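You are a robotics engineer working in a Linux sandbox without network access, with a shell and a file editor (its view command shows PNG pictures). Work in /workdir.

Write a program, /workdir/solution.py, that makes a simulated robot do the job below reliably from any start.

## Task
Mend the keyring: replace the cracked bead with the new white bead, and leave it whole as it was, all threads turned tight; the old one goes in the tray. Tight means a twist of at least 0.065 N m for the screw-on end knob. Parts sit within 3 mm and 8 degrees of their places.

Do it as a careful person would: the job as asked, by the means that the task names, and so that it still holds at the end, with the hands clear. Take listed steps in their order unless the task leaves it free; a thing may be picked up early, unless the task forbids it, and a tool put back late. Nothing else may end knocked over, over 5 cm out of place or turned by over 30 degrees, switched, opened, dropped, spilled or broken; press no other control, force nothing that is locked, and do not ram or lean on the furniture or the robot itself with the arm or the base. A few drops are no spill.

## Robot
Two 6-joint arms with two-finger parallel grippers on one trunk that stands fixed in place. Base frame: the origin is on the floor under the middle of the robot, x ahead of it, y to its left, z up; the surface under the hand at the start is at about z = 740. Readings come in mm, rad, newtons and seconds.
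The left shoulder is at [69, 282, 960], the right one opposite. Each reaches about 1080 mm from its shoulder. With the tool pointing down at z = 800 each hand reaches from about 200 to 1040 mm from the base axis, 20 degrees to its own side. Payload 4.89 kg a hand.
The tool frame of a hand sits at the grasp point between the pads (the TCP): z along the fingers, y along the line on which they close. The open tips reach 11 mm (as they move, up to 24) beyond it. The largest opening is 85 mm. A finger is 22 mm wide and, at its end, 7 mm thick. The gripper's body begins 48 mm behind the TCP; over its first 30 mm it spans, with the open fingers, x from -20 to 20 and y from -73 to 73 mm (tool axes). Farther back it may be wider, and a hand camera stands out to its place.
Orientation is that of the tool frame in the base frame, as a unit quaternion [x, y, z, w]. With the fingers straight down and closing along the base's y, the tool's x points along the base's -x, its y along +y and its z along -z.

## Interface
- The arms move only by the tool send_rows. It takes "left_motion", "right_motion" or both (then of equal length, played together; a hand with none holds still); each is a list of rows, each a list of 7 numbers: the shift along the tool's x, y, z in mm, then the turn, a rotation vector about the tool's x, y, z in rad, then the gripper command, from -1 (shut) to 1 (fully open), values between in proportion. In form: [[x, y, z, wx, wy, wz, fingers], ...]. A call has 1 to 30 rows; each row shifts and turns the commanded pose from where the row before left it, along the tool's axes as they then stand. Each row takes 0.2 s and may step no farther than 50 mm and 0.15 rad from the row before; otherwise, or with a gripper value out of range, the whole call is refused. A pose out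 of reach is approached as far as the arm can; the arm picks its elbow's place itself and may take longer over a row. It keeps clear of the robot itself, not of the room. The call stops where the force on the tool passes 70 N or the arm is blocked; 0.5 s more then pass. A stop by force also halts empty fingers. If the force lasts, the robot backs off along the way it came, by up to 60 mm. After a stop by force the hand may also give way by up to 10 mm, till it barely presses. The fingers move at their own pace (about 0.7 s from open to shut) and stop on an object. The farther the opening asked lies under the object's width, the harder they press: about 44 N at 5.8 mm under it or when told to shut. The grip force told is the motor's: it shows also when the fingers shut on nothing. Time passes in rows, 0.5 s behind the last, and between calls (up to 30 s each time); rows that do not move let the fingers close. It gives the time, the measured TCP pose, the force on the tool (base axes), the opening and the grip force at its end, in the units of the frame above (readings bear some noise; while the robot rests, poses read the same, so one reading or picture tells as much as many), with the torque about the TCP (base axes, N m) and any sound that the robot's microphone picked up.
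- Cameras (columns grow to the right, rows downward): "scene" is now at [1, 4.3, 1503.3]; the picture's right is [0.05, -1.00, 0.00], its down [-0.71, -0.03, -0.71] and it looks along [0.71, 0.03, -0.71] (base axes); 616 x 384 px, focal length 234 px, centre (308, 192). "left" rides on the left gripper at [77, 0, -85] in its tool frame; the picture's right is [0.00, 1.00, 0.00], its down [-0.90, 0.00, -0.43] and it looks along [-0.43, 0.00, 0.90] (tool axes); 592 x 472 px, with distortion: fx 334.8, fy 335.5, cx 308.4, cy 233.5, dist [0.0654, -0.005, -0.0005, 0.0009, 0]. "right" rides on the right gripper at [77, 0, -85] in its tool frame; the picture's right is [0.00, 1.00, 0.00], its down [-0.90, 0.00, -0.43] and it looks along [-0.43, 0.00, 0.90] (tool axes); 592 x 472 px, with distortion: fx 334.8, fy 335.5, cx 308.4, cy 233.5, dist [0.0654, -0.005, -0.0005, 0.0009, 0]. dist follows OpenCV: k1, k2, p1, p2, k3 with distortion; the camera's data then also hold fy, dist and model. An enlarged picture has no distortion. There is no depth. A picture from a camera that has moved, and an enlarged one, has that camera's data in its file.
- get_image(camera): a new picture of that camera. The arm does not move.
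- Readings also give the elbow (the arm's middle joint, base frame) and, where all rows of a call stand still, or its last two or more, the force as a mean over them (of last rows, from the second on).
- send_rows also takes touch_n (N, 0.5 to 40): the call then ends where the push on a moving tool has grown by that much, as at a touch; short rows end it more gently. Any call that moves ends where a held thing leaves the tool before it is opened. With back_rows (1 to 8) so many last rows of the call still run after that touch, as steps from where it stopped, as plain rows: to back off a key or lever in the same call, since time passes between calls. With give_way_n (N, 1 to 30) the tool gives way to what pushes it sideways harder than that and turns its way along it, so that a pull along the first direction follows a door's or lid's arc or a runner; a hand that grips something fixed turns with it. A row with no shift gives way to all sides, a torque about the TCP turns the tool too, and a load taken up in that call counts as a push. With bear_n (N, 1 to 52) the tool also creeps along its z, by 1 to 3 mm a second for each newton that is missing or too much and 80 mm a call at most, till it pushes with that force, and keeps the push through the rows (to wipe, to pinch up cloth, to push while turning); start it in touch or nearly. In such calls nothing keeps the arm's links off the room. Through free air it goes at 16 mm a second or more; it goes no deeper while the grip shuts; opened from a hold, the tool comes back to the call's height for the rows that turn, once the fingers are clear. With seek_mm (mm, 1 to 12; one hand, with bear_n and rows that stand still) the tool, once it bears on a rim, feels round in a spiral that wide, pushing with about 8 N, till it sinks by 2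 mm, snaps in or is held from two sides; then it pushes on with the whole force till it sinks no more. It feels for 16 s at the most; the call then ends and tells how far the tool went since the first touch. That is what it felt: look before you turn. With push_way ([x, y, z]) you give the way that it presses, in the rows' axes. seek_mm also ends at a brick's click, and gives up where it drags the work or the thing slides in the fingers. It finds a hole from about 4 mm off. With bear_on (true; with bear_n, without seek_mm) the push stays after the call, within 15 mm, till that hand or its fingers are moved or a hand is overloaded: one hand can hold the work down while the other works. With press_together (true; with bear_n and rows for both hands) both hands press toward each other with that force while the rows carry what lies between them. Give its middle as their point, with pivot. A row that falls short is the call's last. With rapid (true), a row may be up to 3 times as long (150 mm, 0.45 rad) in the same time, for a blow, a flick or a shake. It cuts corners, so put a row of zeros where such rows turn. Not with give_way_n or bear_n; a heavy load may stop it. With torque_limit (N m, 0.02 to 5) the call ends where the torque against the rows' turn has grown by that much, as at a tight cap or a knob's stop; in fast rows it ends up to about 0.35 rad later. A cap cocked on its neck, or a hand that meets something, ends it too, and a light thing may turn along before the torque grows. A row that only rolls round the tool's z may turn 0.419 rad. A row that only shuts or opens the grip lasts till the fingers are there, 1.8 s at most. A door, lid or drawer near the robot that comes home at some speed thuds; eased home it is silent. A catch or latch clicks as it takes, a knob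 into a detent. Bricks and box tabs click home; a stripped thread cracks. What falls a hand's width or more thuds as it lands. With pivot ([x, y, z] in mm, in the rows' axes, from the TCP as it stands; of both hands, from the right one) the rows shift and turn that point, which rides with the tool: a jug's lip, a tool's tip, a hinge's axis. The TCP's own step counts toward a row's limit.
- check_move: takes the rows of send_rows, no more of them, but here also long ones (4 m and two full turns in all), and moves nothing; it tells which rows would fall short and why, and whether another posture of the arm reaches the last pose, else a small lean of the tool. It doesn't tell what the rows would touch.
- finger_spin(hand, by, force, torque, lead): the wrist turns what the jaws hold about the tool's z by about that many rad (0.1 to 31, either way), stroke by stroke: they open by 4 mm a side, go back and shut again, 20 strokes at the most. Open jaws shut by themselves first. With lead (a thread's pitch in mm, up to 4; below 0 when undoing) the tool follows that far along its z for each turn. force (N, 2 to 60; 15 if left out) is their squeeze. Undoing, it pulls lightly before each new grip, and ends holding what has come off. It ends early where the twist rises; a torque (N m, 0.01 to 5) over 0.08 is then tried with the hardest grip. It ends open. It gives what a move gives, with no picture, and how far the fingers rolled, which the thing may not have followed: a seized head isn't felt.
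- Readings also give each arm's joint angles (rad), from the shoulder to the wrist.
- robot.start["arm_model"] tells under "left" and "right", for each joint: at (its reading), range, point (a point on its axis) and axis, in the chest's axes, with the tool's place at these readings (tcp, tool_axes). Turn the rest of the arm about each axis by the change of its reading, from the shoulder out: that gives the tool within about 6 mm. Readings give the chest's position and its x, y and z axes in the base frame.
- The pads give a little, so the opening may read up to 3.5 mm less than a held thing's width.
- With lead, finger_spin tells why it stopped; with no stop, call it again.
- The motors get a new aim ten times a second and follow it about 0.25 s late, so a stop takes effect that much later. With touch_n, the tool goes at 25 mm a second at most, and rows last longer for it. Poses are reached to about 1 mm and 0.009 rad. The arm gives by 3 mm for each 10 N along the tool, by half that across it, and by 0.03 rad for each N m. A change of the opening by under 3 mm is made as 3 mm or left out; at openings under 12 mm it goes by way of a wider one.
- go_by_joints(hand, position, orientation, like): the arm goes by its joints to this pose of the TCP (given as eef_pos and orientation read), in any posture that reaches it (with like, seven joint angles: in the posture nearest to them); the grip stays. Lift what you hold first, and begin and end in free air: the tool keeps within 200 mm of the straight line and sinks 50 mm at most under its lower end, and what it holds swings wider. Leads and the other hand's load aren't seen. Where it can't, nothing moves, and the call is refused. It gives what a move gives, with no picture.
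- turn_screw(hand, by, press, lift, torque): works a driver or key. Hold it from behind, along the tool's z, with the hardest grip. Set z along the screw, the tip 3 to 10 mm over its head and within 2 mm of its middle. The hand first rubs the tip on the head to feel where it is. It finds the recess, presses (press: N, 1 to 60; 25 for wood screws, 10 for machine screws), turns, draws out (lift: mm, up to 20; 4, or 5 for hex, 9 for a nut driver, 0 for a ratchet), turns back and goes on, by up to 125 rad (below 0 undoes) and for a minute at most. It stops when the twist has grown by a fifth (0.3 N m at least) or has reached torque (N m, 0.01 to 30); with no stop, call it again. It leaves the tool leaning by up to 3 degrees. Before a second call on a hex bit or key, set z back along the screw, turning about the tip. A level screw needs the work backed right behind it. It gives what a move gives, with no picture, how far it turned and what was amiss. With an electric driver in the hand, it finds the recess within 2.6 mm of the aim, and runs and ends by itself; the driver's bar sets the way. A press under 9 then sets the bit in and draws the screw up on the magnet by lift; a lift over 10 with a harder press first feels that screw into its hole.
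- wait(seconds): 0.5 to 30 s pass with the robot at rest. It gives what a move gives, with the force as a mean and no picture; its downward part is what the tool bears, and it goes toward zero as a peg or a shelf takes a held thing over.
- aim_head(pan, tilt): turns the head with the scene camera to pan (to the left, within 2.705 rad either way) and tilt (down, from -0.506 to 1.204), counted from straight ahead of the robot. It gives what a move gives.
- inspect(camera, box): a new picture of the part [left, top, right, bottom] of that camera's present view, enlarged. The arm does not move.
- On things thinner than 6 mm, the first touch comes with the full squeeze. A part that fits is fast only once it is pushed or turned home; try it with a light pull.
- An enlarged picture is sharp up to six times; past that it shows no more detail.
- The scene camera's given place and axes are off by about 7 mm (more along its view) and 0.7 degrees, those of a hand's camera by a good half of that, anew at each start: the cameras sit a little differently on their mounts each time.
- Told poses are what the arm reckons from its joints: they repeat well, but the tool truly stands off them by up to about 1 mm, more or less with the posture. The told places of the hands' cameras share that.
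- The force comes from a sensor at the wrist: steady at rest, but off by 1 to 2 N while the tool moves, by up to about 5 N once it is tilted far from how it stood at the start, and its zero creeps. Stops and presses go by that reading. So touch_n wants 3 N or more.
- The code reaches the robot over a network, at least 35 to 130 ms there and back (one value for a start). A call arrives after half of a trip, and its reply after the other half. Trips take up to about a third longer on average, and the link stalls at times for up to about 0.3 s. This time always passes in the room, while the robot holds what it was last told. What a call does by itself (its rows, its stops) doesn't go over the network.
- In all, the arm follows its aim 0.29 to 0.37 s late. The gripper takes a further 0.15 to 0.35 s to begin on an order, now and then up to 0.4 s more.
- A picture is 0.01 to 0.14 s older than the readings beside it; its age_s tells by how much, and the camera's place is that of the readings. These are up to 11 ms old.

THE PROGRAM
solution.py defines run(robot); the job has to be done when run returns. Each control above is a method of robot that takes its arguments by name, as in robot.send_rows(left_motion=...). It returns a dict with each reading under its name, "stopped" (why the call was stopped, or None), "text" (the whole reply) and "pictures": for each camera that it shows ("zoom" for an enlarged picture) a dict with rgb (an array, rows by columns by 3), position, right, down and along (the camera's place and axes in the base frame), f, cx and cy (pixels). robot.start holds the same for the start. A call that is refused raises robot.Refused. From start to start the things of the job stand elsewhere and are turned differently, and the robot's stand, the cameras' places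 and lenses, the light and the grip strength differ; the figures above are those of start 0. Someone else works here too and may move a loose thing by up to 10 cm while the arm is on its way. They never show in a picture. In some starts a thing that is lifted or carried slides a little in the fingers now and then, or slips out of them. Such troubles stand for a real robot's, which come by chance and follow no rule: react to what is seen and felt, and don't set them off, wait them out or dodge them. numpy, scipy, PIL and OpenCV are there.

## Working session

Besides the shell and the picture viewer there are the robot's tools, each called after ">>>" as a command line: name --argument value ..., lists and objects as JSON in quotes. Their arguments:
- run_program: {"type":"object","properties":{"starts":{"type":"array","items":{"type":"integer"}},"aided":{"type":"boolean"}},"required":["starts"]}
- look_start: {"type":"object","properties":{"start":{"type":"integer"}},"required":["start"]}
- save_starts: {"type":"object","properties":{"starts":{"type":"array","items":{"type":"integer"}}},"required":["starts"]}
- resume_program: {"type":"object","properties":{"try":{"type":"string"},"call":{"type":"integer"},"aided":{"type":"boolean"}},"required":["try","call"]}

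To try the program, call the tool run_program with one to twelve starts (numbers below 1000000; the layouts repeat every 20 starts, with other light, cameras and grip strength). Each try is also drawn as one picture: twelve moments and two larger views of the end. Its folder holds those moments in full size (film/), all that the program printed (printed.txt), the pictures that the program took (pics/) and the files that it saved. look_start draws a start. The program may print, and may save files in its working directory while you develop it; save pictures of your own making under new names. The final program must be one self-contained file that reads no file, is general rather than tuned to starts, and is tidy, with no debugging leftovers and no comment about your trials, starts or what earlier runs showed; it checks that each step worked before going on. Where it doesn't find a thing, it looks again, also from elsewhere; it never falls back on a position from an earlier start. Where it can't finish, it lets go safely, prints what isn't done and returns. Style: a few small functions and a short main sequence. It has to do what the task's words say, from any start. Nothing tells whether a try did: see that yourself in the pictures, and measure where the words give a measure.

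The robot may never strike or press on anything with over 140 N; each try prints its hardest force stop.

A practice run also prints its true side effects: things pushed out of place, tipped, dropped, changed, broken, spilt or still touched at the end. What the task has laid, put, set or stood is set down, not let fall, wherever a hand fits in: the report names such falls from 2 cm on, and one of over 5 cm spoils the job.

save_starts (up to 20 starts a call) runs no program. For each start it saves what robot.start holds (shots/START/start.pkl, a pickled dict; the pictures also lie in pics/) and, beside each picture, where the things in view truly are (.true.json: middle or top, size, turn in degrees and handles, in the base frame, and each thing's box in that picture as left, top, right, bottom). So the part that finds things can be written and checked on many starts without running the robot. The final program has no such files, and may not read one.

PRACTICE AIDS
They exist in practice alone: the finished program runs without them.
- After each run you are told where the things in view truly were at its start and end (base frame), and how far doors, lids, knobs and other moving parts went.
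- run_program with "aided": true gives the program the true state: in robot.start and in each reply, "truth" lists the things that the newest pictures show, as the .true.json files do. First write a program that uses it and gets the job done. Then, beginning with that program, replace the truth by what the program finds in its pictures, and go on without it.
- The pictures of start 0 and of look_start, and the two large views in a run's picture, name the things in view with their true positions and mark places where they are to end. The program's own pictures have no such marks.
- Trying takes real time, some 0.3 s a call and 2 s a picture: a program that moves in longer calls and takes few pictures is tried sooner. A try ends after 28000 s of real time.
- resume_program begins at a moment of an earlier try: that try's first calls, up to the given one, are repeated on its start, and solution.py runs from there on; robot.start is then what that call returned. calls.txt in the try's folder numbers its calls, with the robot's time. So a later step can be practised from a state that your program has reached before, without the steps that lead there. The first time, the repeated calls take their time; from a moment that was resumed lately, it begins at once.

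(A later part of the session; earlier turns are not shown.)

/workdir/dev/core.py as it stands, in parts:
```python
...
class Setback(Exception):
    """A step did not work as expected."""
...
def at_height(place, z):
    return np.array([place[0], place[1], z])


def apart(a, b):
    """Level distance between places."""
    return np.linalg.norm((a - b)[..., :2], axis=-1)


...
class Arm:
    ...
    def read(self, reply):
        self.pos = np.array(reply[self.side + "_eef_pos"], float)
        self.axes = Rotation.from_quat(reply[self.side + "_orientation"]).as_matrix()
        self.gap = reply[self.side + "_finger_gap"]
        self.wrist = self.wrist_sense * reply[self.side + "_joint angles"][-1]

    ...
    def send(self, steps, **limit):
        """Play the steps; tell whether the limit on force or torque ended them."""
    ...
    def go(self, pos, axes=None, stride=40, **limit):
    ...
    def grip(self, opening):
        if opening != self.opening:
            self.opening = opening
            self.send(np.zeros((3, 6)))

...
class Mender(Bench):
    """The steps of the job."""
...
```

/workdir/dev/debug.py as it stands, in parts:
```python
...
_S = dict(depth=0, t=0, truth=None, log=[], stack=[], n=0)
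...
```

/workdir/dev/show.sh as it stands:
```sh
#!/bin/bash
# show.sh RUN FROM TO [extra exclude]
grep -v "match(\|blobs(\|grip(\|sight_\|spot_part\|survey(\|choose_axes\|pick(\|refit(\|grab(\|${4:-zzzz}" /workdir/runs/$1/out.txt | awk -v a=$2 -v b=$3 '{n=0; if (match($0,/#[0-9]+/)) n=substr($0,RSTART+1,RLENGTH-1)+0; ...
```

>>> run_program --starts '[951,206,203,208,212,214,217,218]' --aided true

```text
start 951: the program ran to its end; ended at 555 s after 341 calls; force stops 0; side effects: none; picture: runs/027_start951/film.png
truly, at the start (base frame, mm): keyring bar middle [752.0, 2.0, 805.0], turned 0.0 degrees; large blue bicone middle [752.0, 2.0, 792.0], turned 0.0 degrees; gold rondelle middle [752.0, 2.0, 805.0], turned 0.0 degrees; white bead middle [650.0, -92.0, 756.0], turned -119.0 degrees; gold rondelle middle [752.0, 2.0, 830.0], turned 0.0 degrees; large blue bicone middle [752.0, 2.0, 843.0], turned 0.0 degrees; screw-on end knob middle [752.0, 2.0, 858.0], turned 0.0 degrees; cracked bead middle [752.0, 2.0, 817.0], turned 0.0 degrees; tray top [902.0, -3.0, 752.0], turned 0.0 degrees; keyring leaflet middle [635.0, 239.0, 873.0], turned 1.0 degrees; green bead middle [602.0, -58.0, 756.0], turned 0.0 degrees; mending board middle [752.0, -38.0, 747.0], turned 0.0 degrees; yellow bead middle [577.0, -3.0, 756.0], turned 0.0 degrees; slotted keyring holder middle [752.0, 2.0, 764.0], turned 0.0 degrees
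truly, at the end (base frame, mm): keyring bar middle [751.0, 2.0, 805.0], turned 0.0 degrees; large blue bicone middle [751.0, 2.0, 792.0], turned 0.0 degrees; gold rondelle middle [751.0, 2.0, 805.0], turned 0.0 degrees; white bead middle [751.0, 2.0, 817.0], turned -116.0 degrees; gold rondelle middle [751.0, 2.0, 830.0], turned 1.0 degrees; large blue bicone middle [751.0, 2.0, 843.0], turned 0.0 degrees; screw-on end knob middle [751.0, 2.0, 858.0], turned 97.0 degrees; cracked bead middle [900.0, -3.0, 760.0], turned 40.0 degrees; tray top [902.0, -3.0, 752.0], turned 0.0 degrees; green bead middle [602.0, -58.0, 756.0], turned 0.0 degrees; yellow bead middle [577.0, -3.0, 756.0], turned 0.0 degrees; slotted keyring holder middle [752.0, 2.0, 764.0], turned 0.0 degrees; mending board middle [752.0, -38.0, 747.0], turned 0.0 degrees; keyring leaflet middle [635.0, 239.0, 873.0], turned 1.0 degrees; tray middle [902.0, -3.0, 758.0], turned 0.0 degrees
The keyring is mended and the cracked bead is in the tray.

start 206: the program ran to its end; ended at 598 s after 388 calls; force stops 0; side effects: none; picture: runs/027_start206/film.png
truly, at the start (base frame, mm): keyring bar middle [852.0, 52.0, 805.0], turned 0.0 degrees; large blue bicone middle [852.0, 52.0, 792.0], turned 0.0 degrees; gold rondelle middle [852.0, 52.0, 805.0], turned 0.0 degrees; white bead middle [743.0, -26.0, 756.0], turned -47.0 degrees; gold rondelle middle [852.0, 52.0, 830.0], turned 0.0 degrees; large blue bicone middle [852.0, 52.0, 843.0], turned 0.0 degrees; screw-on end knob middle [852.0, 52.0, 858.0], turned 0.0 degrees; cracked bead middle [852.0, 52.0, 817.0], turned 0.0 degrees; tray top [1002.0, 47.0, 752.0], turned 0.0 degrees; keyring leaflet middle [892.0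, 288.0, 873.0], turned 5.0 degrees; green bead middle [702.0, -8.0, 756.0], turned 0.0 degrees; yellow bead middle [677.0, 47.0, 756.0], turned 0.0 degrees
truly, at the end (base frame, mm): keyring bar middle [851.0, 52.0, 805.0], turned 1.0 degrees; large blue bicone middle [851.0, 52.0, 792.0], turned 1.0 degrees; gold rondelle middle [851.0, 53.0, 805.0], turned 0.0 degrees; white bead middle [851.0, 53.0, 817.0], turned -43.0 degrees; gold rondelle middle [851.0, 52.0, 830.0], turned 13.0 degrees; large blue bicone middle [851.0, 52.0, 843.0], turned 0.0 degrees; screw-on end knob middle [851.0, 52.0, 858.0], turned 149.0 degrees; cracked bead middle [1006.0, 54.0, 760.0], turned 5.0 degrees; tray top [1002.0, 47.0, 752.0], turned 0.0 degrees; yellow bead middle [677.0, 47.0, 756.0], turned 0.0 degrees; slotted keyring holder middle [852.0, 52.0, 764.0], turned 0.0 degrees; green bead middle [702.0, -8.0, 756.0], turned 0.0 degrees; keyring leaflet middle [892.0, 288.0, 873.0], turned 5.0 degrees; mending board middle [852.0, 12.0, 747.0], turned 0.0 degrees; tray middle [1002.0, 47.0, 758.0], turned 0.0 degrees
The keyring is mended and the cracked bead is in the tray.

start 203: the program ran to its end; ended at 568 s after 335 calls; force stops 0; side effects: none; picture: runs/027_start203/film.png
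truly, at the start (base frame, mm): keyring bar middle [752.0, 2.0, 805.0], turned 0.0 degrees; large blue bicone middle [752.0, 2.0, 792.0], turned 0.0 degrees; gold rondelle middle [752.0, 2.0, 805.0], turned 0.0 degrees; white bead middle [627.0, -3.0, 756.0], turned 0.0 degrees; gold rondelle middle [752.0, 2.0, 830.0], turned 0.0 degrees; large blue bicone middle [752.0, 2.0, 843.0], turned 0.0 degrees; screw-on end knob middle [752.0, 2.0, 858.0], turned 0.0 degrees; cracked bead middle [752.0, 2.0, 817.0], turned 0.0 degrees; tray top [902.0, -3.0, 752.0], turned 0.0 degrees; green bead middle [602.0, -58.0, 756.0], turned 0.0 degrees; keyring leaflet middle [694.0, 265.0, 873.0], turned 13.0 degrees; yellow bead middle [577.0, -3.0, 756.0], turned 0.0 degrees; mending board middle [752.0, -38.0, 747.0], turned 0.0 degrees; slotted keyring holder middle [752.0, 2.0, 764.0], turned 0.0 degrees
truly, at the end (base frame, mm): keyring bar middle [751.0, 2.0, 805.0], turned 2.0 degrees; large blue bicone middle [751.0, 2.0, 792.0], turned 1.0 degrees; white bead middle [750.0, 2.0, 817.0], turned -1.0 degrees; gold rondelle middle [750.0, 2.0, 830.0], turned 1.0 degrees; large blue bicone middle [750.0, 2.0, 843.0], turned 1.0 degrees; screw-on end knob middle [751.0, 2.0, 858.0], turned 102.0 degrees; cracked bead middle [895.0, -4.0, 760.0], turned 17.0 degrees; tray top [902.0, -3.0, 752.0], turned 0.0 degrees; green bead middle [602.0, -58.0, 756.0], turned 0.0 degrees; yellow bead middle [577.0, -3.0, 756.0], turned 0.0 degrees; slotted keyring holder middle [752.0, 2.0, 764.0], turned 0.0 degrees; mending board middle [752.0, -38.0, 747.0], turned 0.0 degrees; tray middle [902.0, -3.0, 758.0], turned 0.0 degrees; keyring leaflet middle [694.0, 265.0, 873.0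], turned 13.0 degrees
The keyring is mended and the cracked bead is in the tray.

start 208: the program ran to its end; ended at 569 s after 338 calls; force stops 0; side effects: none; picture: runs/027_start208/film.png
truly, at the start (base frame, mm): keyring bar middle [752.0, 2.0, 805.0], turned 0.0 degrees; large blue bicone middle [752.0, 2.0, 792.0], turned 0.0 degrees; gold rondelle middle [752.0, 2.0, 805.0], turned 0.0 degrees; white bead middle [661.0, -93.0, 756.0], turned -138.0 degrees; gold rondelle middle [752.0, 2.0, 830.0], turned 0.0 degrees; large blue bicone middle [752.0, 2.0, 843.0], turned 0.0 degrees; screw-on end knob middle [752.0, 2.0, 858.0], turned 0.0 degrees; cracked bead middle [752.0, 2.0, 817.0], turned 0.0 degrees; tray top [902.0, -3.0, 752.0], turned 0.0 degrees; green bead middle [602.0, -58.0, 756.0], turned 0.0 degrees; keyring leaflet middle [825.0, 234.0, 873.0], turned -2.0 degrees; mending board middle [752.0, -38.0, 747.0], turned 0.0 degrees; yellow bead middle [577.0, -3.0, 756.0], turned 0.0 degrees; slotted keyring holder middle [752.0, 2.0, 764.0], turned 0.0 degrees; tray middle [902.0, -3.0, 758.0], turned 0.0 degrees
truly, at the end (base frame, mm): keyring bar middle [752.0, 2.0, 805.0], turned -1.0 degrees; large blue bicone middle [752.0, 2.0, 792.0], turned -1.0 degrees; gold rondelle middle [752.0, 2.0, 805.0], turned -1.0 degrees; white bead middle [751.0, 3.0, 817.0], turned -142.0 degrees; gold rondelle middle [751.0, 3.0, 830.0], turned 0.0 degrees; large blue bicone middle [751.0, 3.0, 843.0], turned -1.0 degrees; screw-on end knob middle [752.0, 2.0, 858.0], turned 95.0 degrees; cracked bead middle [900.0, -3.0, 760.0], turned 38.0 degrees; tray top [902.0, -3.0, 752.0], turned 0.0 degrees; green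 bead middle [602.0, -58.0, 756.0], turned 0.0 degrees; yellow bead middle [577.0, -3.0, 756.0], turned 0.0 degrees; slotted keyring holder middle [752.0, 2.0, 764.0], turned 0.0 degrees; mending board middle [752.0, -38.0, 747.0], turned 0.0 degrees; tray middle [902.0, -3.0, 758.0], turned 0.0 degrees; keyring leaflet middle [825.0, 234.0, 873.0], turned -2.0 degrees
The keyring is mended and the cracked bead is in the tray.

start 212: the program ran to its end; ended at 597 s after 345 calls; force stops 0; side effects: none; picture: runs/027_start212/film.png
truly, at the start (base frame, mm): keyring bar middle [752.0, 2.0, 805.0], turned 0.0 degrees; large blue bicone middle [752.0, 2.0, 792.0], turned 0.0 degrees; gold rondelle middle [752.0, 2.0, 805.0], turned 0.0 degrees; white bead middle [555.0, -40.0, 756.0], turned 86.0 degrees; gold rondelle middle [752.0, 2.0, 830.0], turned 0.0 degrees; large blue bicone middle [752.0, 2.0, 843.0], turned 0.0 degrees; screw-on end knob middle [752.0, 2.0, 858.0], turned 0.0 degrees; cracked bead middle [752.0, 2.0, 817.0], turned 0.0 degrees; tray top [902.0, -3.0, 752.0], turned 0.0 degrees; keyring leaflet middle [824.0, 248.0, 873.0], turned 8.0 degrees; green bead middle [602.0, -58.0, 756.0], turned 0.0 degrees; yellow bead middle [577.0, -3.0, 756.0], turned 0.0 degrees; slotted keyring holder middle [752.0, 2.0, 764.0], turned 0.0 degrees; mending board middle [752.0, -38.0, 747.0], turned 0.0 degrees
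truly, at the end (base frame, mm): keyring bar middle [751.0, 2.0, 805.0], turned -1.0 degrees; large blue bicone middle [751.0, 2.0, 792.0], turned -2.0 degrees; gold rondelle middle [751.0, 2.0, 805.0], turned -2.0 degrees; white bead middle [750.0, 2.0, 817.0], turned 82.0 degrees; gold rondelle middle [751.0, 2.0, 830.0], turned -1.0 degrees; large blue bicone middle [750.0, 2.0, 843.0], turned -1.0 degrees; screw-on end knob middle [751.0, 2.0, 858.0], turned 109.0 degrees; cracked bead middle [899.0, -6.0, 760.0], turned 15.0 degrees; tray top [902.0, -3.0, 752.0], turned 0.0 degrees; green bead middle [602.0, -58.0, 756.0], turned 0.0 degrees; yellow bead middle [577.0, -3.0, 756.0], turned 0.0 degrees; slotted keyring holder middle [752.0, 2.0, 764.0], turned 0.0 degrees; mending board middle [752.0, -38.0, 747.0], turned 0.0 degrees; tray middle [902.0, -3.0, 758.0], turned 0.0 degrees; keyring leaflet middle [824.0, 248.0, 873.0], turned 8.0 degrees
The keyring is mended and the cracked bead is in the tray.

start 214: the program ran to its end; ended at 587 s after 378 calls; force stops 0; side effects: none; picture: runs/027_start214/film.png
truly, at the start (base frame, mm): keyring bar middle [802.0, 52.0, 805.0], turned 0.0 degrees; large blue bicone middle [802.0, 52.0, 792.0], turned 0.0 degrees; gold rondelle middle [802.0, 52.0, 805.0], turned 0.0 degrees; white bead middle [706.0, -21.0, 756.0], turned 123.0 degrees; gold rondelle middle [802.0, 52.0, 830.0], turned 0.0 degrees; large blue bicone middle [802.0, 52.0, 843.0], turned 0.0 degrees; screw-on end knob middle [802.0, 52.0, 858.0], turned 0.0 degrees; cracked bead middle [802.0, 52.0, 817.0], turned 0.0 degrees; tray top [952.0, 47.0, 752.0], turned 0.0 degrees; keyring leaflet middle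 [759.0, 306.0, 873.0], turned -4.0 degrees; green bead middle [652.0, -8.0, 756.0], turned 0.0 degrees; yellow bead middle [627.0, 47.0, 756.0], turned 0.0 degrees
truly, at the end (base frame, mm): keyring bar middle [801.0, 52.0, 805.0], turned -2.0 degrees; large blue bicone middle [801.0, 52.0, 792.0], turned -2.0 degrees; gold rondelle middle [801.0, 52.0, 805.0], turned -2.0 degrees; white bead middle [800.0, 52.0, 817.0], turned 118.0 degrees; gold rondelle middle [800.0, 52.0, 830.0], turned 64.0 degrees; large blue bicone middle [801.0, 52.0, 843.0], turned -1.0 degrees; screw-on end knob middle [801.0, 52.0, 858.0], turned 97.0 degrees; cracked bead middle [954.0, 48.0, 760.0], turned 60.0 degrees; tray top [952.0, 47.0, 752.0], turned 0.0 degrees; green bead middle [652.0, -8.0, 756.0], turned 0.0 degrees; yellow bead middle [627.0, 47.0, 756.0], turned 0.0 degrees; slotted keyring holder middle [802.0, 52.0, 764.0], turned 0.0 degrees; mending board middle [802.0, 12.0, 747.0], turned 0.0 degrees; keyring leaflet middle [759.0, 306.0, 873.0], turned -4.0 degrees; tray middle [952.0, 47.0, 758.0], turned 0.0 degrees
The call 133 stopped in row 12 (right hand): the held thing left the tool; the commanded pose is now the measured one ['heard: thu
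Trying again: stopped in row 12 (right hand): the held thing left the tool; the commanded pose is now the measured one.
The keyring is mended and the cracked bead is in the tray.

start 217: the program ran to its end; ended at 573 s after 341 calls; force stops 0; side effects: none; picture: runs/027_start217/film.png
truly, at the start (base frame, mm): keyring bar middle [752.0, 2.0, 805.0], turned 0.0 degrees; large blue bicone middle [752.0, 2.0, 792.0], turned 0.0 degrees; gold rondelle middle [752.0, 2.0, 805.0], turned 0.0 degrees; white bead middle [658.0, -51.0, 756.0], turned -106.0 degrees; cracked bead middle [752.0, 2.0, 817.0], turned 0.0 degrees; tray top [902.0, -3.0, 752.0], turned 0.0 degrees; keyring leaflet middle [742.0, 268.0, 873.0], turned -5.0 degrees; green bead middle [602.0, -58.0, 756.0], turned 0.0 degrees; yellow bead middle [577.0, -3.0, 756.0], turned 0.0 degrees; slotted keyring holder middle [752.0, 2.0, 764.0], turned 0.0 degrees; mending board middle [752.0, -38.0, 747.0], turned 0.0 degrees
truly, at the end (base frame, mm): keyring bar middle [751.0, 2.0, 805.0], turned -1.0 degrees; large blue bicone middle [751.0, 2.0, 792.0], turned -1.0 degrees; gold rondelle middle [751.0, 2.0, 805.0], turned -1.0 degrees; white bead middle [750.0, 2.0, 817.0], turned -116.0 degrees; gold rondelle middle [750.0, 2.0, 830.0], turned -1.0 degrees; large blue bicone middle [750.0, 2.0, 843.0], turned -2.0 degrees; screw-on end knob middle [751.0, 2.0, 858.0], turned 86.0 degrees; cracked bead middle [900.0, -3.0, 760.0], turned 36.0 degrees; tray top [902.0, -3.0, 752.0], turned 0.0 degrees; green bead middle [602.0, -58.0, 756.0], turned 0.0 degrees; yellow bead middle [577.0, -3.0, 756.0], turned 0.0 degrees; slotted keyring holder middle [752.0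, 2.0, 764.0], turned 0.0 degrees; mending board middle [752.0, -38.0, 747.0], turned 0.0 degrees; tray middle [902.0, -3.0, 758.0], turned 0.0 degrees; keyring leaflet middle [742.0, 268.0, 873.0], turned -5.0 degrees
The keyring is mended and the cracked bead is in the tray.

start 218: the program ran to its end; ended at 555 s after 341 calls; force stops 0; side effects: none; picture: runs/027_start218/film.png
truly, at the start (base frame, mm): keyring bar middle [752.0, 2.0, 805.0], turned 0.0 degrees; large blue bicone middle [752.0, 2.0, 792.0], turned 0.0 degrees; gold rondelle middle [752.0, 2.0, 805.0], turned 0.0 degrees; white bead middle [640.0, -68.0, 756.0], turned -85.0 degrees; gold rondelle middle [752.0, 2.0, 830.0], turned 0.0 degrees; large blue bicone middle [752.0, 2.0, 843.0], turned 0.0 degrees; cracked bead middle [752.0, 2.0, 817.0], turned 0.0 degrees; tray top [902.0, -3.0, 752.0], turned 0.0 degrees; keyring leaflet middle [659.0, 248.0, 873.0], turned -8.0 degrees; green bead middle [602.0, -58.0, 756.0], turned 0.0 degrees; mending board middle [752.0, -38.0, 747.0], turned 0.0 degrees; slotted keyring holder middle [752.0, 2.0, 764.0], turned 0.0 degrees; yellow bead middle [577.0, -3.0, 756.0], turned 0.0 degrees
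truly, at the end (base frame, mm): keyring bar middle [751.0, 2.0, 805.0], turned 0.0 degrees; large blue bicone middle [751.0, 2.0, 792.0], turned 0.0 degrees; gold rondelle middle [751.0, 2.0, 805.0], turned 0.0 degrees; white bead middle [751.0, 3.0, 817.0], turned -87.0 degrees; gold rondelle middle [751.0, 2.0, 830.0], turned 1.0 degrees; large blue bicone middle [751.0, 2.0, 843.0], turned 1.0 degrees; screw-on end knob middle [751.0, 2.0, 858.0], turned 96.0 degrees; cracked bead middle [901.0, -4.0, 760.0], turned 39.0 degrees; tray top [902.0, -3.0, 752.0], turned 0.0 degrees; green bead middle [602.0, -58.0, 756.0], turned 0.0 degrees; yellow bead middle [577.0, -3.0, 756.0], turned 0.0 degrees; slotted keyring holder middle [752.0, 2.0, 764.0], turned 0.0 degrees; mending board middle [752.0, -38.0, 747.0], turned 0.0 degrees; keyring leaflet middle [659.0, 248.0, 873.0], turned -8.0 degrees; tray middle [902.0, -3.0, 758.0], turned 0.0 degrees
The keyring is mended and the cracked bead is in the tray.
```

```bash
cd /workdir; cat > dev/margins.py <<'E'
import re,sys,glob,collections,numpy as np
D=collections.defaultdict(list)
for f in sorted(glob.glob(f'runs/{sys.argv[1]}_*/out.txt')):
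    for l in open(f):
        m=re.search(r'match\((.*),([\d.]+)\) -> \(([\d.]+),.*OFF ([\d.]+) IN (.*)',l)
        if m:
            sh=m[1].split(',')[0]
            D[(m[5].strip(),sh if 'SHAPES' in sh else ('n' if sh in('[3]',) else 'p'),m[2])].append((float(m[3]),float(m[4])))
for k in sorted(D):
    a=np.array(D[k]); g=a[a[:,0]>0.5]; b=a[a[:,0]<=0.5]
    print(k,len(a),'good',len(g),(f'fit {g[:,0].min():.2f}-{g[:,0].max():.2f} off max {g[:,1].max():.1f}' if len(g) else ''),'bad',len(b),(f'fit {b[:,0].min():.2f}-{b[:,0].max():.2f}' if len(b) else ''))
E
python dev/margins.py 027; grep -h "patches(" runs/027*/out.txt | sed 's/\[[^]]*\],7/,7/' | cut -c1-150 | sort | head -60; dev/show.sh 027_start214 118 175
```

```text
('find_keyring/sight_knob', 'p', '27') 27 good 27 fit 0.75-0.87 off max 18.8 bad 0 
('measure_keyring/sight_knob', 'p', '27') 32 good 32 fit 0.74-0.88 off max 13.8 bad 0 
('pick:bicone/examine:bicone', 'HOLE_SHAPES', '1.20') 8 good 8 fit 0.63-0.80 off max 0.7 bad 0 
('pick:rondelle/examine:rondelle', 'HOLE_SHAPES', '1.20') 9 good 8 fit 0.52-0.61 off max 0.6 bad 1 fit 0.50-0.50
('pick:white bead/examine:white bead', 'HOLE_SHAPES', '1.20') 8 good 8 fit 0.66-0.73 off max 0.4 bad 0 
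('refit:bicone/sight_on_bar:bicone', 'BICONE_SHAPES', '5') 16 good 8 fit 0.63-0.73 off max 0.7 bad 8 fit 0.26-0.30
('refit:end knob/sight_on_bar:end knob', 'KNOB_SHAPES', '5') 16 good 8 fit 0.79-0.87 off max 1.7 bad 8 fit 0.23-0.28
('refit:rondelle/sight_on_bar:rondelle', 'RONDELLE_SHAPES', '5') 16 good 8 fit 0.80-0.84 off max 0.9 bad 8 fit 0.27-0.37
('refit:white bead/sight_on_bar:white bead', 'BEAD_SHAPES', '5') 16 good 8 fit 0.76-0.83 off max 0.6 bad 8 fit 0.17-0.18
('remove:bicone/identify:bicone', 'n', '8') 8 good 0  bad 8 fit 0.39-0.44
('remove:bicone/identify:bicone', 'p', '8') 8 good 8 fit 0.73-0.85 off max 1.1 bad 0 
('remove:end knob/identify:end knob', 'n', '8') 8 good 8 fit 0.82-0.87 off max 1.3 bad 0 
('remove:end knob/identify:end knob', 'p', '8') 8 good 8 fit 0.82-0.87 off max 1.3 bad 0 
('remove:rondelle/identify:rondelle', 'n', '8') 8 good 8 fit 0.87-0.90 off max 1.1 bad 0 
('remove:rondelle/identify:rondelle', 'p', '8') 8 good 8 fit 0.87-0.90 off max 1.1 bad 0 
('spot_part:bicone/identify:bicone', 'n', '8') 8 good 0  bad 8 fit 0.40-0.45
('spot_part:bicone/identify:bicone', 'p', '8') 8 good 8 fit 0.64-0.77 off max 1.1 bad 0 
('spot_part:end knob/identify:end knob', 'n', '8') 8 good 8 fit 0.78-0.84 off max 1.3 bad 0 
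('spot_part:end knob/identify:end knob', 'p', '8') 8 good 8 fit 0.78-0.84 off max 1.3 bad 0 
('spot_part:rondelle/identify:rondelle', 'n', '8') 9 good 9 fit 0.83-0.86 off max 1.0 bad 0 
('spot_part:rondelle/identify:rondelle', 'p', '8') 9 good 9 fit 0.83-0.86 off max 1.0 bad 0 
('spot_part:white bead/identify:white bead', 'n', '8') 16 good 16 fit 0.75-0.88 off max 6.4 bad 0 
('spot_part:white bead/identify:white bead', 'p', '8') 54 good 16 fit 0.75-0.88 off max 6.4 bad 38 fit 0.17-0.37
('take:bicone/sight_on_bar:bicone', 'BICONE_SHAPES', '5') 8 good 8 fit 0.64-0.75 off max 0.4 bad 0 
('take:bicone/sight_tip', 'TIP_SHAPES', '4') 8 good 8 fit 0.83-0.88 off max 0.9 bad 0 
('take:cracked bead/sight_on_bar:cracked bead', 'BEAD_SHAPES', '5') 8 good 8 fit 0.71-0.79 off max 0.5 bad 0 
('take:cracked bead/sight_tip', 'TIP_SHAPES', '4') 8 good 8 fit 0.72-0.85 off max 0.3 bad 0 
('take:end knob/sight_on_bar:end knob', 'KNOB_SHAPES', '5') 8 good 8 fit 0.78-0.84 off max 0.3 bad 0 
('take:rondelle/sight_on_bar:rondelle', 'RONDELLE_SHAPES', '5') 9 good 8 fit 0.77-0.81 off max 0.6 bad 1 fit 0.33-0.33
('take:rondelle/sight_tip', 'TIP_SHAPES', '4') 9 good 9 fit 0.71-0.85 off max 0.3 bad 0 
('thread:bicone/check_grasp:bicone', 'BICONE_SHAPES', '7') 8 good 8 fit 0.73-0.78 off max 1.3 bad 0 
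('thread:bicone/sight_tip', 'TIP_SHAPES', '4') 8 good 8 fit 0.73-0.85 off max 0.3 bad 0 
('thread:end knob/check_grasp:end knob', 'KNOB_SHAPES', '7') 8 good 8 fit 0.62-0.77 off max 1.3 bad 0 
('thread:end knob/sight_tip', 'TIP_SHAPES', '4') 8 good 8 fit 0.72-0.86 off max 0.3 bad 0 
('thread:rondelle/check_grasp:rondelle', 'RONDELLE_SHAPES', '7') 8 good 8 fit 0.57-0.83 off max 1.0 bad 0 
('thread:rondelle/sight_tip', 'TIP_SHAPES', '4') 8 good 8 fit 0.77-0.85 off max 0.3 bad 0 
('thread:white bead/check_grasp:white bead', 'BEAD_SHAPES', '7') 8 good 3 fit 0.55-0.57 off max 1.0 bad 5 fit 0.42-0.50
('thread:white bead/sight_tip', 'TIP_SHAPES', '4') 8 good 8 fit 0.77-0.86 off max 0.5 bad 0 
('tighten/sight_on_bar:end knob', 'KNOB_SHAPES', '5') 8 good 8 fit 0.77-0.85 off max 0.9 bad 0 
   patches(slate,,772,42,120) -> [1] t=7.7 #7 [array([101.,  50.])]
   patches(slate,,772,42,120) -> [1] t=8.2 #7 [array([49., 96.])]
   patches(slate,,772,42,120) -> [1] t=8.3 #7 [array([107.,  51.])]
   patches(slate,,772,42,120) -> [1] t=8.4 #7 [array([51., 99.])]
   patches(slate,,772,42,120) -> [1] t=8.6 #7 [array([102.,  50.])]
   patches(slate,,772,42,120) -> [2] t=34.2 #23 [array([42., 91.]), array([85., 52.])]
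   patches(slate,,772,42,120) -> [2] t=7.9 #7 [array([104.,  51.]), array([84., 70.])]
   patches(slate,,772,42,120) -> [2] t=8.1 #7 [array([87., 97.]), array([ 53., 108.])]
   patches(slate,,772,42,120) -> [3] t=13.6 #10 [array([67., 76.]), array([58., 74.]), array([78., 69.])]
   patches(slate,,772,42,120) -> [3] t=14.5 #10 [array([75., 67.]), array([61., 86.]), array([84., 84.])]
   patches(slate,,772,42,120) -> [3] t=15.3 #10 [array([54., 44.]), array([51., 87.]), array([77., 77.])]
   patches(slate,,772,42,120) -> [3] t=8.2 #7 [array([86., 53.]), array([101.,  50.]), array([102.,  47.])]
   patches(slate,,772,42,120) -> [4] t=13.2 #10 [array([96., 75.]), array([71., 64.]), array([65., 71.]), array([76., 75.])]
   patches(slate,,772,42,120) -> [4] t=13.7 #10 [array([49., 60.]), array([73., 71.]), array([95., 79.]), array([79., 82.])]
   patches(slate,,772,42,120) -> [4] t=14.4 #10 [array([93., 75.]), array([60., 62.]), array([71., 98.]), array([75., 80.])]
   patches(slate,,772,42,120) -> [4] t=15.2 #10 [array([ 89., 114.]), array([46., 49.]), array([58., 88.]), array([73., 79.])]
   patches(slate,,772,42,120) -> [5] t=14.7 #10 [array([85., 78.]), array([90., 52.]), array([75., 61.]), array([88., 74.]), array([72., 78.])]
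  patches(red,,767.90,65,95) -> [1] t=264.7 #142 [array([80., 76.])]
  patches(red,,768.00,65,95) -> [1] t=249.2 #143 [array([81., 76.])]
  patches(red,,768.30,65,95) -> [1] t=255.4 #140 [array([76., 80.])]
  patches(red,,768.30,65,95) -> [1] t=255.8 #144 [array([74., 77.])]
  patches(red,,768.40,65,95) -> [1] t=280.7 #167 [array([80., 76.])]
  patches(red,,768.50,65,95) -> [1] t=249.0 #143 [array([76., 81.])]
  patches(red,,768.50,65,95) -> [1] t=256.0 #143 [array([76., 81.])]
  patches(red,,768.50,65,95) -> [1] t=275.6 #162 [array([83., 74.])]
  patches(red,0,760,45,110) -> [1] t=7.7 #6 [array([77., 66.])]
  patches(red,0,760,45,110) -> [1] t=7.9 #6 [array([70., 78.])]
  patches(red,0,760,45,110) -> [1] t=8.1 #6 [array([63., 81.])]
  patches(red,0,760,45,110) -> [1] t=8.2 #6 [array([67., 73.])]
  patches(red,0,760,45,110) -> [1] t=8.2 #6 [array([73., 67.])]
  patches(red,0,760,45,110) -> [1] t=8.3 #6 [array([87., 68.])]
  patches(red,0,760,45,110) -> [1] t=8.4 #6 [array([79., 65.])]
  patches(red,0,760,45,110) -> [1] t=8.6 #6 [array([80., 67.])]
 identify(bicone,[731.32 29.45 757.4 ]) -> [732.62 29.4 757.4 ] t=209.2 #118 pos [733.3 29.4 804.9] gap 29.5 TRUE [732.0, 29.0, 757.0] yaw 2.0 tilt 0
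remove(bicone) -> None t=209.2 #118 pos [733.3 29.4 804.9] gap 29.5 TRUE [732.0, 29.0, 757.0] yaw 2.0 tilt 0
 feel_down(851.10) -> False t=219.2 #125 pos [802. 52.6 851.4] F [-0.1, -0.2, 0.5]
 close_on(rondelle,[802.5 52.41 830.4 ],<-0.00,0.00>) -> None t=222.8 #127 pos [802. 52.7 851.5] gap 13.9 TRUE [802.0, 52.0, 830.0] yaw 2.0 tilt 0
 take(rondelle) -> None t=225.5 #128 pos [801.9 51.8 905.6] gap 13.9 TRUE [802.0, 52.0, 884.0] yaw 2.0 tilt 0
 other_places(rondelle) -> [3] t=226.3 #130 pos [801.9 51.9 905.8] gap 13.9 TRUE [802.0, 52.0, 884.0] yaw 2.0 tilt 0
 free_spot(rondelle,<-0.00,0.00>) -> [821.23 -73.75 748.4 ] t=226.3 #130 pos [801.9 51.9 905.8] gap 13.9 TRUE [802.0, 52.0, 884.0] yaw 2.0 tilt 0
The call 133 stopped in row 12 (right hand): the held thing left the tool; the commanded pose is now the measured one ['heard: thud']
 lower([821.23 -73.75 752.4 ]) -> ! t=230.9 #133 pos [820. -74.4 848.5] gap 9.2 
 set_aside(rondelle) -> ! t=230.9 #133 pos [820. -74.4 848.5] gap 9.2 TRUE [820.0, -74.0, 752.0] yaw 76.0 tilt 0
remove(rondelle) -> ! t=230.9 #133 pos [820. -74.4 848.5] gap 9.2 TRUE [820.0, -74.0, 752.0] yaw 76.0 tilt 0
Trying again: stopped in row 12 (right hand): the held thing left the tool; the commanded pose is now the measured one.
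 hover(rondelle,[ 0. 0. 20.7],[33]) -> <-0.00,0.00> t=239.8 #141 pos [821.4 -73.4 907.4] gap 30.0 TRUE [820.0, -74.0, 752.0] yaw 76.0 tilt 0
 other_places(rondelle) -> [3] t=239.8 #142 pos [821.4 -73.4 907.4] gap 30.0 TRUE [820.0, -74.0, 752.0] yaw 76.0 tilt 0
 identify(rondelle,[821.23 -73.75 752.4 ]) -> [820.73 -74.18 752.4 ] t=239.8 #143 pos [821.4 -73.4 907.4] gap 30.0 TRUE [820.0, -74.0, 752.0] yaw 76.0 tilt 0
 hover(rondelle,[ 0. 0. 20.7],[33],.) -> <-0.00,0.00> t=241.5 #145 pos [820.5 -74.3 906.9] gap 30.0 TRUE [820.0, -74.0, 752.0] yaw 76.0 tilt 0
 examine(rondelle) -> (0,0) t=246.8 #148 pos [820.8 -74.2 800.8] gap 30.0 TRUE [820.0, -74.0, 752.0] yaw 76.0 tilt 0
 feel_down(765.10) -> True t=251.8 #150 pos [821.4 -74.1 771.6] F [-0.1, -0.5, 1.1]
 close_on(rondelle,[821.1 -74.31 752.4 ],<-0.00,0.00>) -> None t=256.5 #153 pos [821.6 -74.3 773.1] gap 13.2 TRUE [820.0, -74.0, 753.0] yaw 71.0 tilt 0
 take(rondelle) -> None t=256.5 #153 pos [821.6 -74.3 773.1] gap 13.2 TRUE [820.0, -74.0, 753.0] yaw 71.0 tilt 0
 other_places(rondelle) -> [3] t=260.5 #156 pos [801.5 51.9 906.7] gap 13.2 TRUE [800.0, 52.0, 886.0] yaw 70.0 tilt 0
 free_spot(rondelle,<-0.00,0.00>) -> [821.58 -73.1 748.4 ] t=260.5 #156 pos [801.5 51.9 906.7] gap 13.2 TRUE [800.0, 52.0, 886.0] yaw 70.0 tilt 0
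 feel_down(767.10) -> True t=271.5 #160 pos [822.4 -72.9 772.7] F [0.1, -0.3, 0.6]
 lower([821.58 -73.1 752.4 ]) -> -0.40 t=271.5 #160 pos [822.4 -72.9 772.7] gap 12.8 
 set_aside(rondelle) -> None t=274.7 #162 pos [822.1 -73. 802.7] gap 30.4 TRUE [821.0, -73.0, 752.0] yaw 67.0 tilt 0
 identify(rondelle,[821.58 -73.1 752.4 ]) -> [821.24 -72.93 752.4 ] t=274.7 #163 pos [822.1 -73. 802.7] gap 30.4 TRUE [821.0, -73.0, 752.0] yaw 67.0 tilt 0
remove(rondelle) -> None t=274.7 #163 pos [822.1 -73. 802.7] gap 30.4 TRUE [821.0, -73.0, 752.0] yaw 67.0 tilt 0
 patches(red,[-0.32 0.05 5.14],768.40,65,95) -> [1] t=280.7 #167 [array([80., 76.])]
 find_tray() -> None t=280.7 #167 pos [ 692.7 -17.1 1042.6] gap 30.4 
 tray_holds_bead() -> False t=280.7 #168 pos [ 692.7 -17.1 1042.6] gap 30.4 
 feel_down(835.60) -> False t=291.3 #174 pos [802.6 52.7 835.3] F [-0.2, -0.5, 0.1]
```

```bash
cd /workdir; ls dev; echo; ls runs | cut -c1-3 | uniq -c | tr '\n' ' '; echo; grep -l "left the tool\|slipped" runs/*/printed.txt runs/*/calls.txt runs/*/out.txt 2>/dev/null | cut -d/ -f2 | sort -u | tr '\n' ' '
```

```text
base.py
core.py
core_v1.py
core_v2.py
core_v3.py
core_v4.py
debug.py
e1.py
e2.py
e3.py
e4.py
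e5.py
e6.py
e7.py
e8.py
ex.pkl
fix.pkl
inject.py
lg.py
margins.py
mont.py
pp.py
quiet.py
sheet.py
show.sh
stat.py
t_b.py
t_cal.py
t_col.py
t_ex.py
t_ex2.py
t_ex3.py
t_ex4.py
t_ex5.py
t_k.py
t_k2.py
t_k3.py
t_m.py
t_prof.py
t_s.py
t_tip.py
t_tray.py
t_up.py
t_v.py
t_w.py
v2.py
vis.py

      1 002       1 003       1 004       3 005       4 006       8 007      12 008      12 009       1 010       4 011      10 012      10 013       8 014       1 015       1 016       1 017       6 018      10 019      12 020       1 021       1 022       1 023      12 024       1 025      12 026       8 027 
008_start0 008_start1 008_start10 008_start11 008_start2 008_start3 008_start4 008_start5 008_start6 008_start7 008_start8 008_start9 014_start20 014_start33 014_start34 014_start35 015_start34 018_start41 018_start46 020_start106 026_start951 027_start214 
```

```bash
cd /workdir; cat dev/inject.py dev/quiet.py; for r in 014_start20 014_start33 014_start34 014_start35 018_start41 018_start46 020_start106; do echo "== $r"; grep -v "match(\|blobs(\|grip(\|sight_\|spot_part\|choose_axes" runs/$r/out.txt | grep -B2 -A2 "^The call.*left the tool" | sed 's/res \[[^]]*\] //; s/tip \[[^]]*\] //; s/grasp \[[^]]*\] //; s/  */ /g' | cut -c1-170; done
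```

```text
# ---------------- fault injection: topple parked parts, let parts slip ----------------
def _topple(m, part, tilt, rng):
    grasp = np.array([-2.5 * (part is not RONDELLE), 0, FINGER_ENDS - 3])
    top = [hand_down(y) for y in YAWS]
    clutter = m.survey(part, grasp, top); m.hover(part, grasp, top, clutter); m.examine(part)
    lean = min(tilt - MOST_LEAN, 0.5 if part is BICONE else 0.1 if part is RONDELLE else 0.2)
    axes = m.hover(part, grasp, [hand_down(y + 0.39, lean) for y in (0, -0.785, .785, -1.57)], clutter)
    m.grab(part, grasp, axes)
    m.set_aside(part, [hand_down(aside, -MOST_LEAN) for aside in np.linspace(-1.5, -3, 6)])
    a = m.arm.aim_axes; yaw = np.arctan2(-a[0, 1], a[1, 1]) + np.pi
    m.travel(m.tip)
    clutter = m.survey(part, grasp, top)
    axes = m.hover(part, grasp, [hand_down(yaw)], clutter); m.grab(part, grasp, axes)
    m.upright = hand_down(rng.choice([-1, 1]) * rng.uniform(0, 2.4)); m.set_aside(part)
    m.travel(m.tip)
def _rng(m):
    if 'rng' not in _S: _S['rng'] = np.random.default_rng(int(abs(m.arms[0].home.sum() * 10 + m.arms[0].camera.f * 10)))
    return _S['rng']
_discard = Mender.discard
def _inject(m, part):
    _discard(m, part)
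    if TOPPLE and not hasattr(m, 'injected'):
        m.injected = True; rng = _rng(m)
        for part, tilt in ((BICONE, rng.choice([1.0, 1.57])), ((KNOB, WHITE, RONDELLE)[rng.integers(3)], 1.57)):
            try: _topple(m, part, tilt, rng); print('The topple', part.name, tilt)
            except Setback as e: print('The topple failed', e); m.empty_hand()
Mender.discard = _inject
def _slip(m, part):
    if _rng(m).random() < SLIP and _S.setdefault('slips', 0) < 3:
        _S['slips'] += 1; opening = m.arm.opening
        m.arm.go(at_height(m.arm.aim + _rng(m).normal(0, 1.5, 3), min(m.arm.aim[2] + 38, m.tip[2] + 48)))
        m.arm.opening = 30; m.arm.send([[*_rng(m).normal(0, 4, 2), 0, 0, _rng(m).uniform(-.14, .14), 0]] * 4); m.arm.grip(opening)
        m.arm.aim, m.arm.aim_axes = m.arm.pos, m.arm.axes
        print('The slip', part.name, m.arm.pos, _true(m, part.name))
        raise Setback('injected')
_take, _thread = Mender.take, Mender.thread
Mender.take = lambda m, part: (_take(m, part), _slip(m, part))
Mender.thread = lambda m, part: (_slip(m, part), _thread(m, part))
def run(robot):
    import contextlib, traceback
    with open('out.txt', 'w', buffering=1) as f, contextlib.redirect_stdout(f):
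        try: run0(robot)
        except Exception: traceback.print_exc(file=f)
    print(open('out.txt').read()[-120:])
== 014_start20
Trying again: something lies under the rondelle.
 free_spot(<-1.45,1.08>) -> [ 773.61 -117.02 748.8 ] t=464.0 #256 pos [752.1 1.3 906.9] gap 12.9 TRUE [753.0, 2.0, 805.0] yaw 1.0 tilt 0
The call 257 stopped in row 13 (right hand): the held thing left the tool; the commanded pose is now the measured one ['heard: thud']
 set_aside(rondelle) -> ! t=467.4 #257 pos [ 774.9 -138.8 907.2] gap 7.1 TRUE [753.0, 3.0, 805.0] yaw 1.0 tilt 0
discard(cracked bead) -> ! t=467.4 #257 pos [ 774.9 -138.8 907.2] gap 7.1 TRUE [902.0, -4.0, 760.0] yaw 37.0 tilt 0
== 014_start33
 close_on(white bead,[644.8 -22.21 756.6 ],<-0.39,0.49>) -> None t=409.1 #233 pos [633.1 -16.9 774.8] gap 18.5 TRUE [644.0, -21.0, 757.0] yaw -141.0 tilt 1
grab(white bead,[-2.5 0. 21.2],<-0.39,0.49>) -> None t=409.1 #233 pos [633.1 -16.9 774.8] gap 18.5 TRUE [644.0, -21.0, 757.0] yaw -141.0 tilt 1
The call 234 stopped in row 9 (right hand): the held thing left the tool; the commanded pose is now the measured one []
 free_spot(<-1.45,1.08>) -> ! t=411.4 #234 pos [633.8 -17.1 902.6] gap 14.3 TRUE [752.0, 2.0, 805.0] yaw 2.0 tilt 0
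set_aside(white bead) -> ! t=411.4 #234 pos [633.8 -17.1 902.6] gap 14.3 TRUE [657.0, -42.0, 757.0] yaw -89.0 tilt 90
== 014_start34
 grab(bicone,[ 0. 0. 17.7],<1.50,0.00>) -> None t=641.6 #380 pos [819.4 -6. 775. ] gap 17.6 TRUE [819.0, -7.0, 758.0] yaw 75.0 tilt 2
 pick(bicone) -> None t=641.6 #380 pos [819.4 -6. 775. ] gap 17.6 TRUE [819.0, -7.0, 758.0] yaw 75.0 tilt 2
The call 381 stopped in row 6 (right hand): the held thing left the tool; the commanded pose is now the measured one []
 thread(bicone) -> ! t=643.3 #381 pos [819.3 -6. 855.5] gap 12.8 TRUE [819.0, -13.0, 756.0] yaw -3.0 tilt 90
refit(bicone) -> ! t=643.3 #381 pos [819.3 -6. 855.5] gap 12.8 TRUE [819.0, -13.0, 756.0] yaw -3.0 tilt 90
== 014_start35
Trying again: something lies under the rondelle.
 free_spot(<-1.45,1.08>) -> [ 771.58 -114.19 747.5 ] t=445.7 #251 pos [752.2 4.2 905.2] gap 12.8 TRUE [753.0, 2.0, 805.0] yaw 2.0 tilt 0
The call 252 stopped in row 11 (right hand): the held thing left the tool; the commanded pose is now the measured one ['heard: thud']
 set_aside(rondelle) -> ! t=448.5 #252 pos [ 769.6 -106. 906.5] gap 10.0 TRUE [753.0, 2.0, 805.0] yaw 2.0 tilt 0
discard(cracked bead) -> ! t=448.5 #252 pos [ 769.6 -106. 906.5] gap 10.0 TRUE [900.0, -5.0, 760.0] yaw 36.0 tilt 0
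== 018_start41
 close_on(bicone,[728.1 52.32 756.2 ],<0.39,0.49>) -> None t=299.3 #204 pos [717. 48.3 773.7] gap 16.8 TRUE [729.0, 53.0, 758.0] yaw 1.0 tilt 3
grab(bicone,[-2.5 0. 20.7],<0.39,0.49>) -> None t=299.3 #204 pos [717. 48.3 773.7] gap 16.8 TRUE [729.0, 53.0, 758.0] yaw 1.0 tilt 3
The call 205 stopped in row 5 (right hand): the held thing left the tool; the commanded pose is now the measured one []
 free_spot(bicone,<-0.00,0.00>) -> ! t=300.8 #205 pos [717.1 48.1 843.7] gap 12.4 TRUE [731.0, 60.0, 756.0] yaw -39.0 tilt 91
set_aside(bicone,[6]) -> ! t=300.8 #205 pos [717.1 48.1 843.7] gap 12.4 TRUE [731.0, 60.0, 756.0] yaw -39.0 tilt 91
== 018_start46
 other_places(bicone) -> [3] t=394.7 #270 pos [850.8 51.3 905.7] gap 15.7 TRUE [855.0, 51.0, 878.0] yaw 145.0 tilt 55
 free_spot(bicone,<2.13,0.00>) -> [799.87 -40.22 747.9 ] t=394.7 #270 pos [850.8 51.3 905.7] gap 15.7 TRUE [855.0, 51.0, 878.0] yaw 145.0 tilt 55
The call 273 stopped in row 6 (left hand): the held thing left the tool; the commanded pose is now the measured one ['heard: thud']
 lower([799.87 -40.22 756.9 ]) -> ! t=400.6 #273 pos [801.3 -42.6 881.7] gap 12.2 TRUE [851.0, 52.0, 805.0] yaw 2.0 tilt 0
set_aside(bicone) -> ! t=400.6 #273 pos [801.3 -42.6 881.7] gap 12.2 TRUE [792.0, -42.0, 756.0] yaw -103.0 tilt 55
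== 020_start106
 grab(end knob,[ 0. 0. 18.7],<1.50,0.00>) -> None t=485.4 #355 pos [834.5 2.3 774.9] gap 14.0 TRUE [835.0, 5.0, 755.0] yaw -102.0 tilt 0
 pick(end knob) -> None t=485.4 #355 pos [834.5 2.3 774.9] gap 14.0 TRUE [835.0, 5.0, 755.0] yaw -102.0 tilt 0
The call 356 stopped in row 4 (left hand): the held thing left the tool; the commanded pose is now the measured one []
 thread(end knob) -> ! t=486.7 #356 pos [834.6 2.6 827.1] gap 9.1 TRUE [835.0, 3.0, 755.0] yaw -108.0 tilt 0
refit(end knob) -> ! t=486.7 #356 pos [834.6 2.6 827.1] gap 9.1 TRUE [835.0, 3.0, 755.0] yaw -108.0 tilt 0
```

```bash
cd /workdir; cat > dev/inject2.py <<'E'


# ---------------- fault injection (dev only): let parts fall from random heights ----------------
def _rng(m):
    if 'rng' not in _S: _S['rng'] = np.random.default_rng(int(abs(m.arms[0].home.sum() * 10 + m.arms[0].camera.f * 10)))
    return _S['rng']
def _slip(m, part, where):
    if _rng(m).random() < 0.4 and _S.setdefault('slips', 0) < 3:
        _S['slips'] += 1; opening = m.arm.opening; h = _rng(m).uniform(20, 130)
        m.arm.go(at_height(m.arm.aim, m.board_z + 24 + h), stride=15)
        m.arm.opening = 30; m.arm.send([[*_rng(m).normal(0, 1.5, 2), -2, 0, _rng(m).uniform(-.06, .06), 0]] * 4); m.arm.grip(opening)
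        m.arm.aim, m.arm.aim_axes = m.arm.pos, m.arm.axes
        print('The slip', part.name, where, round(h))
        raise Setback('inj')
_lower, _thread = Mender.lower, Mender.thread
def _low(m, place):
    if apart(place, m.tip) > 20: _slip(m, m.held, 'down')
    return _lower(m, place)
Mender.lower = _low
Mender.thread = lambda m, part: (_slip(m, part, 'up'), _thread(m, part))
E
cat dev/core.py dev/debug.py dev/inject2.py > solution.py; python -c "import ast;ast.parse(open('solution.py').read())"
```

```text
(no output)
```

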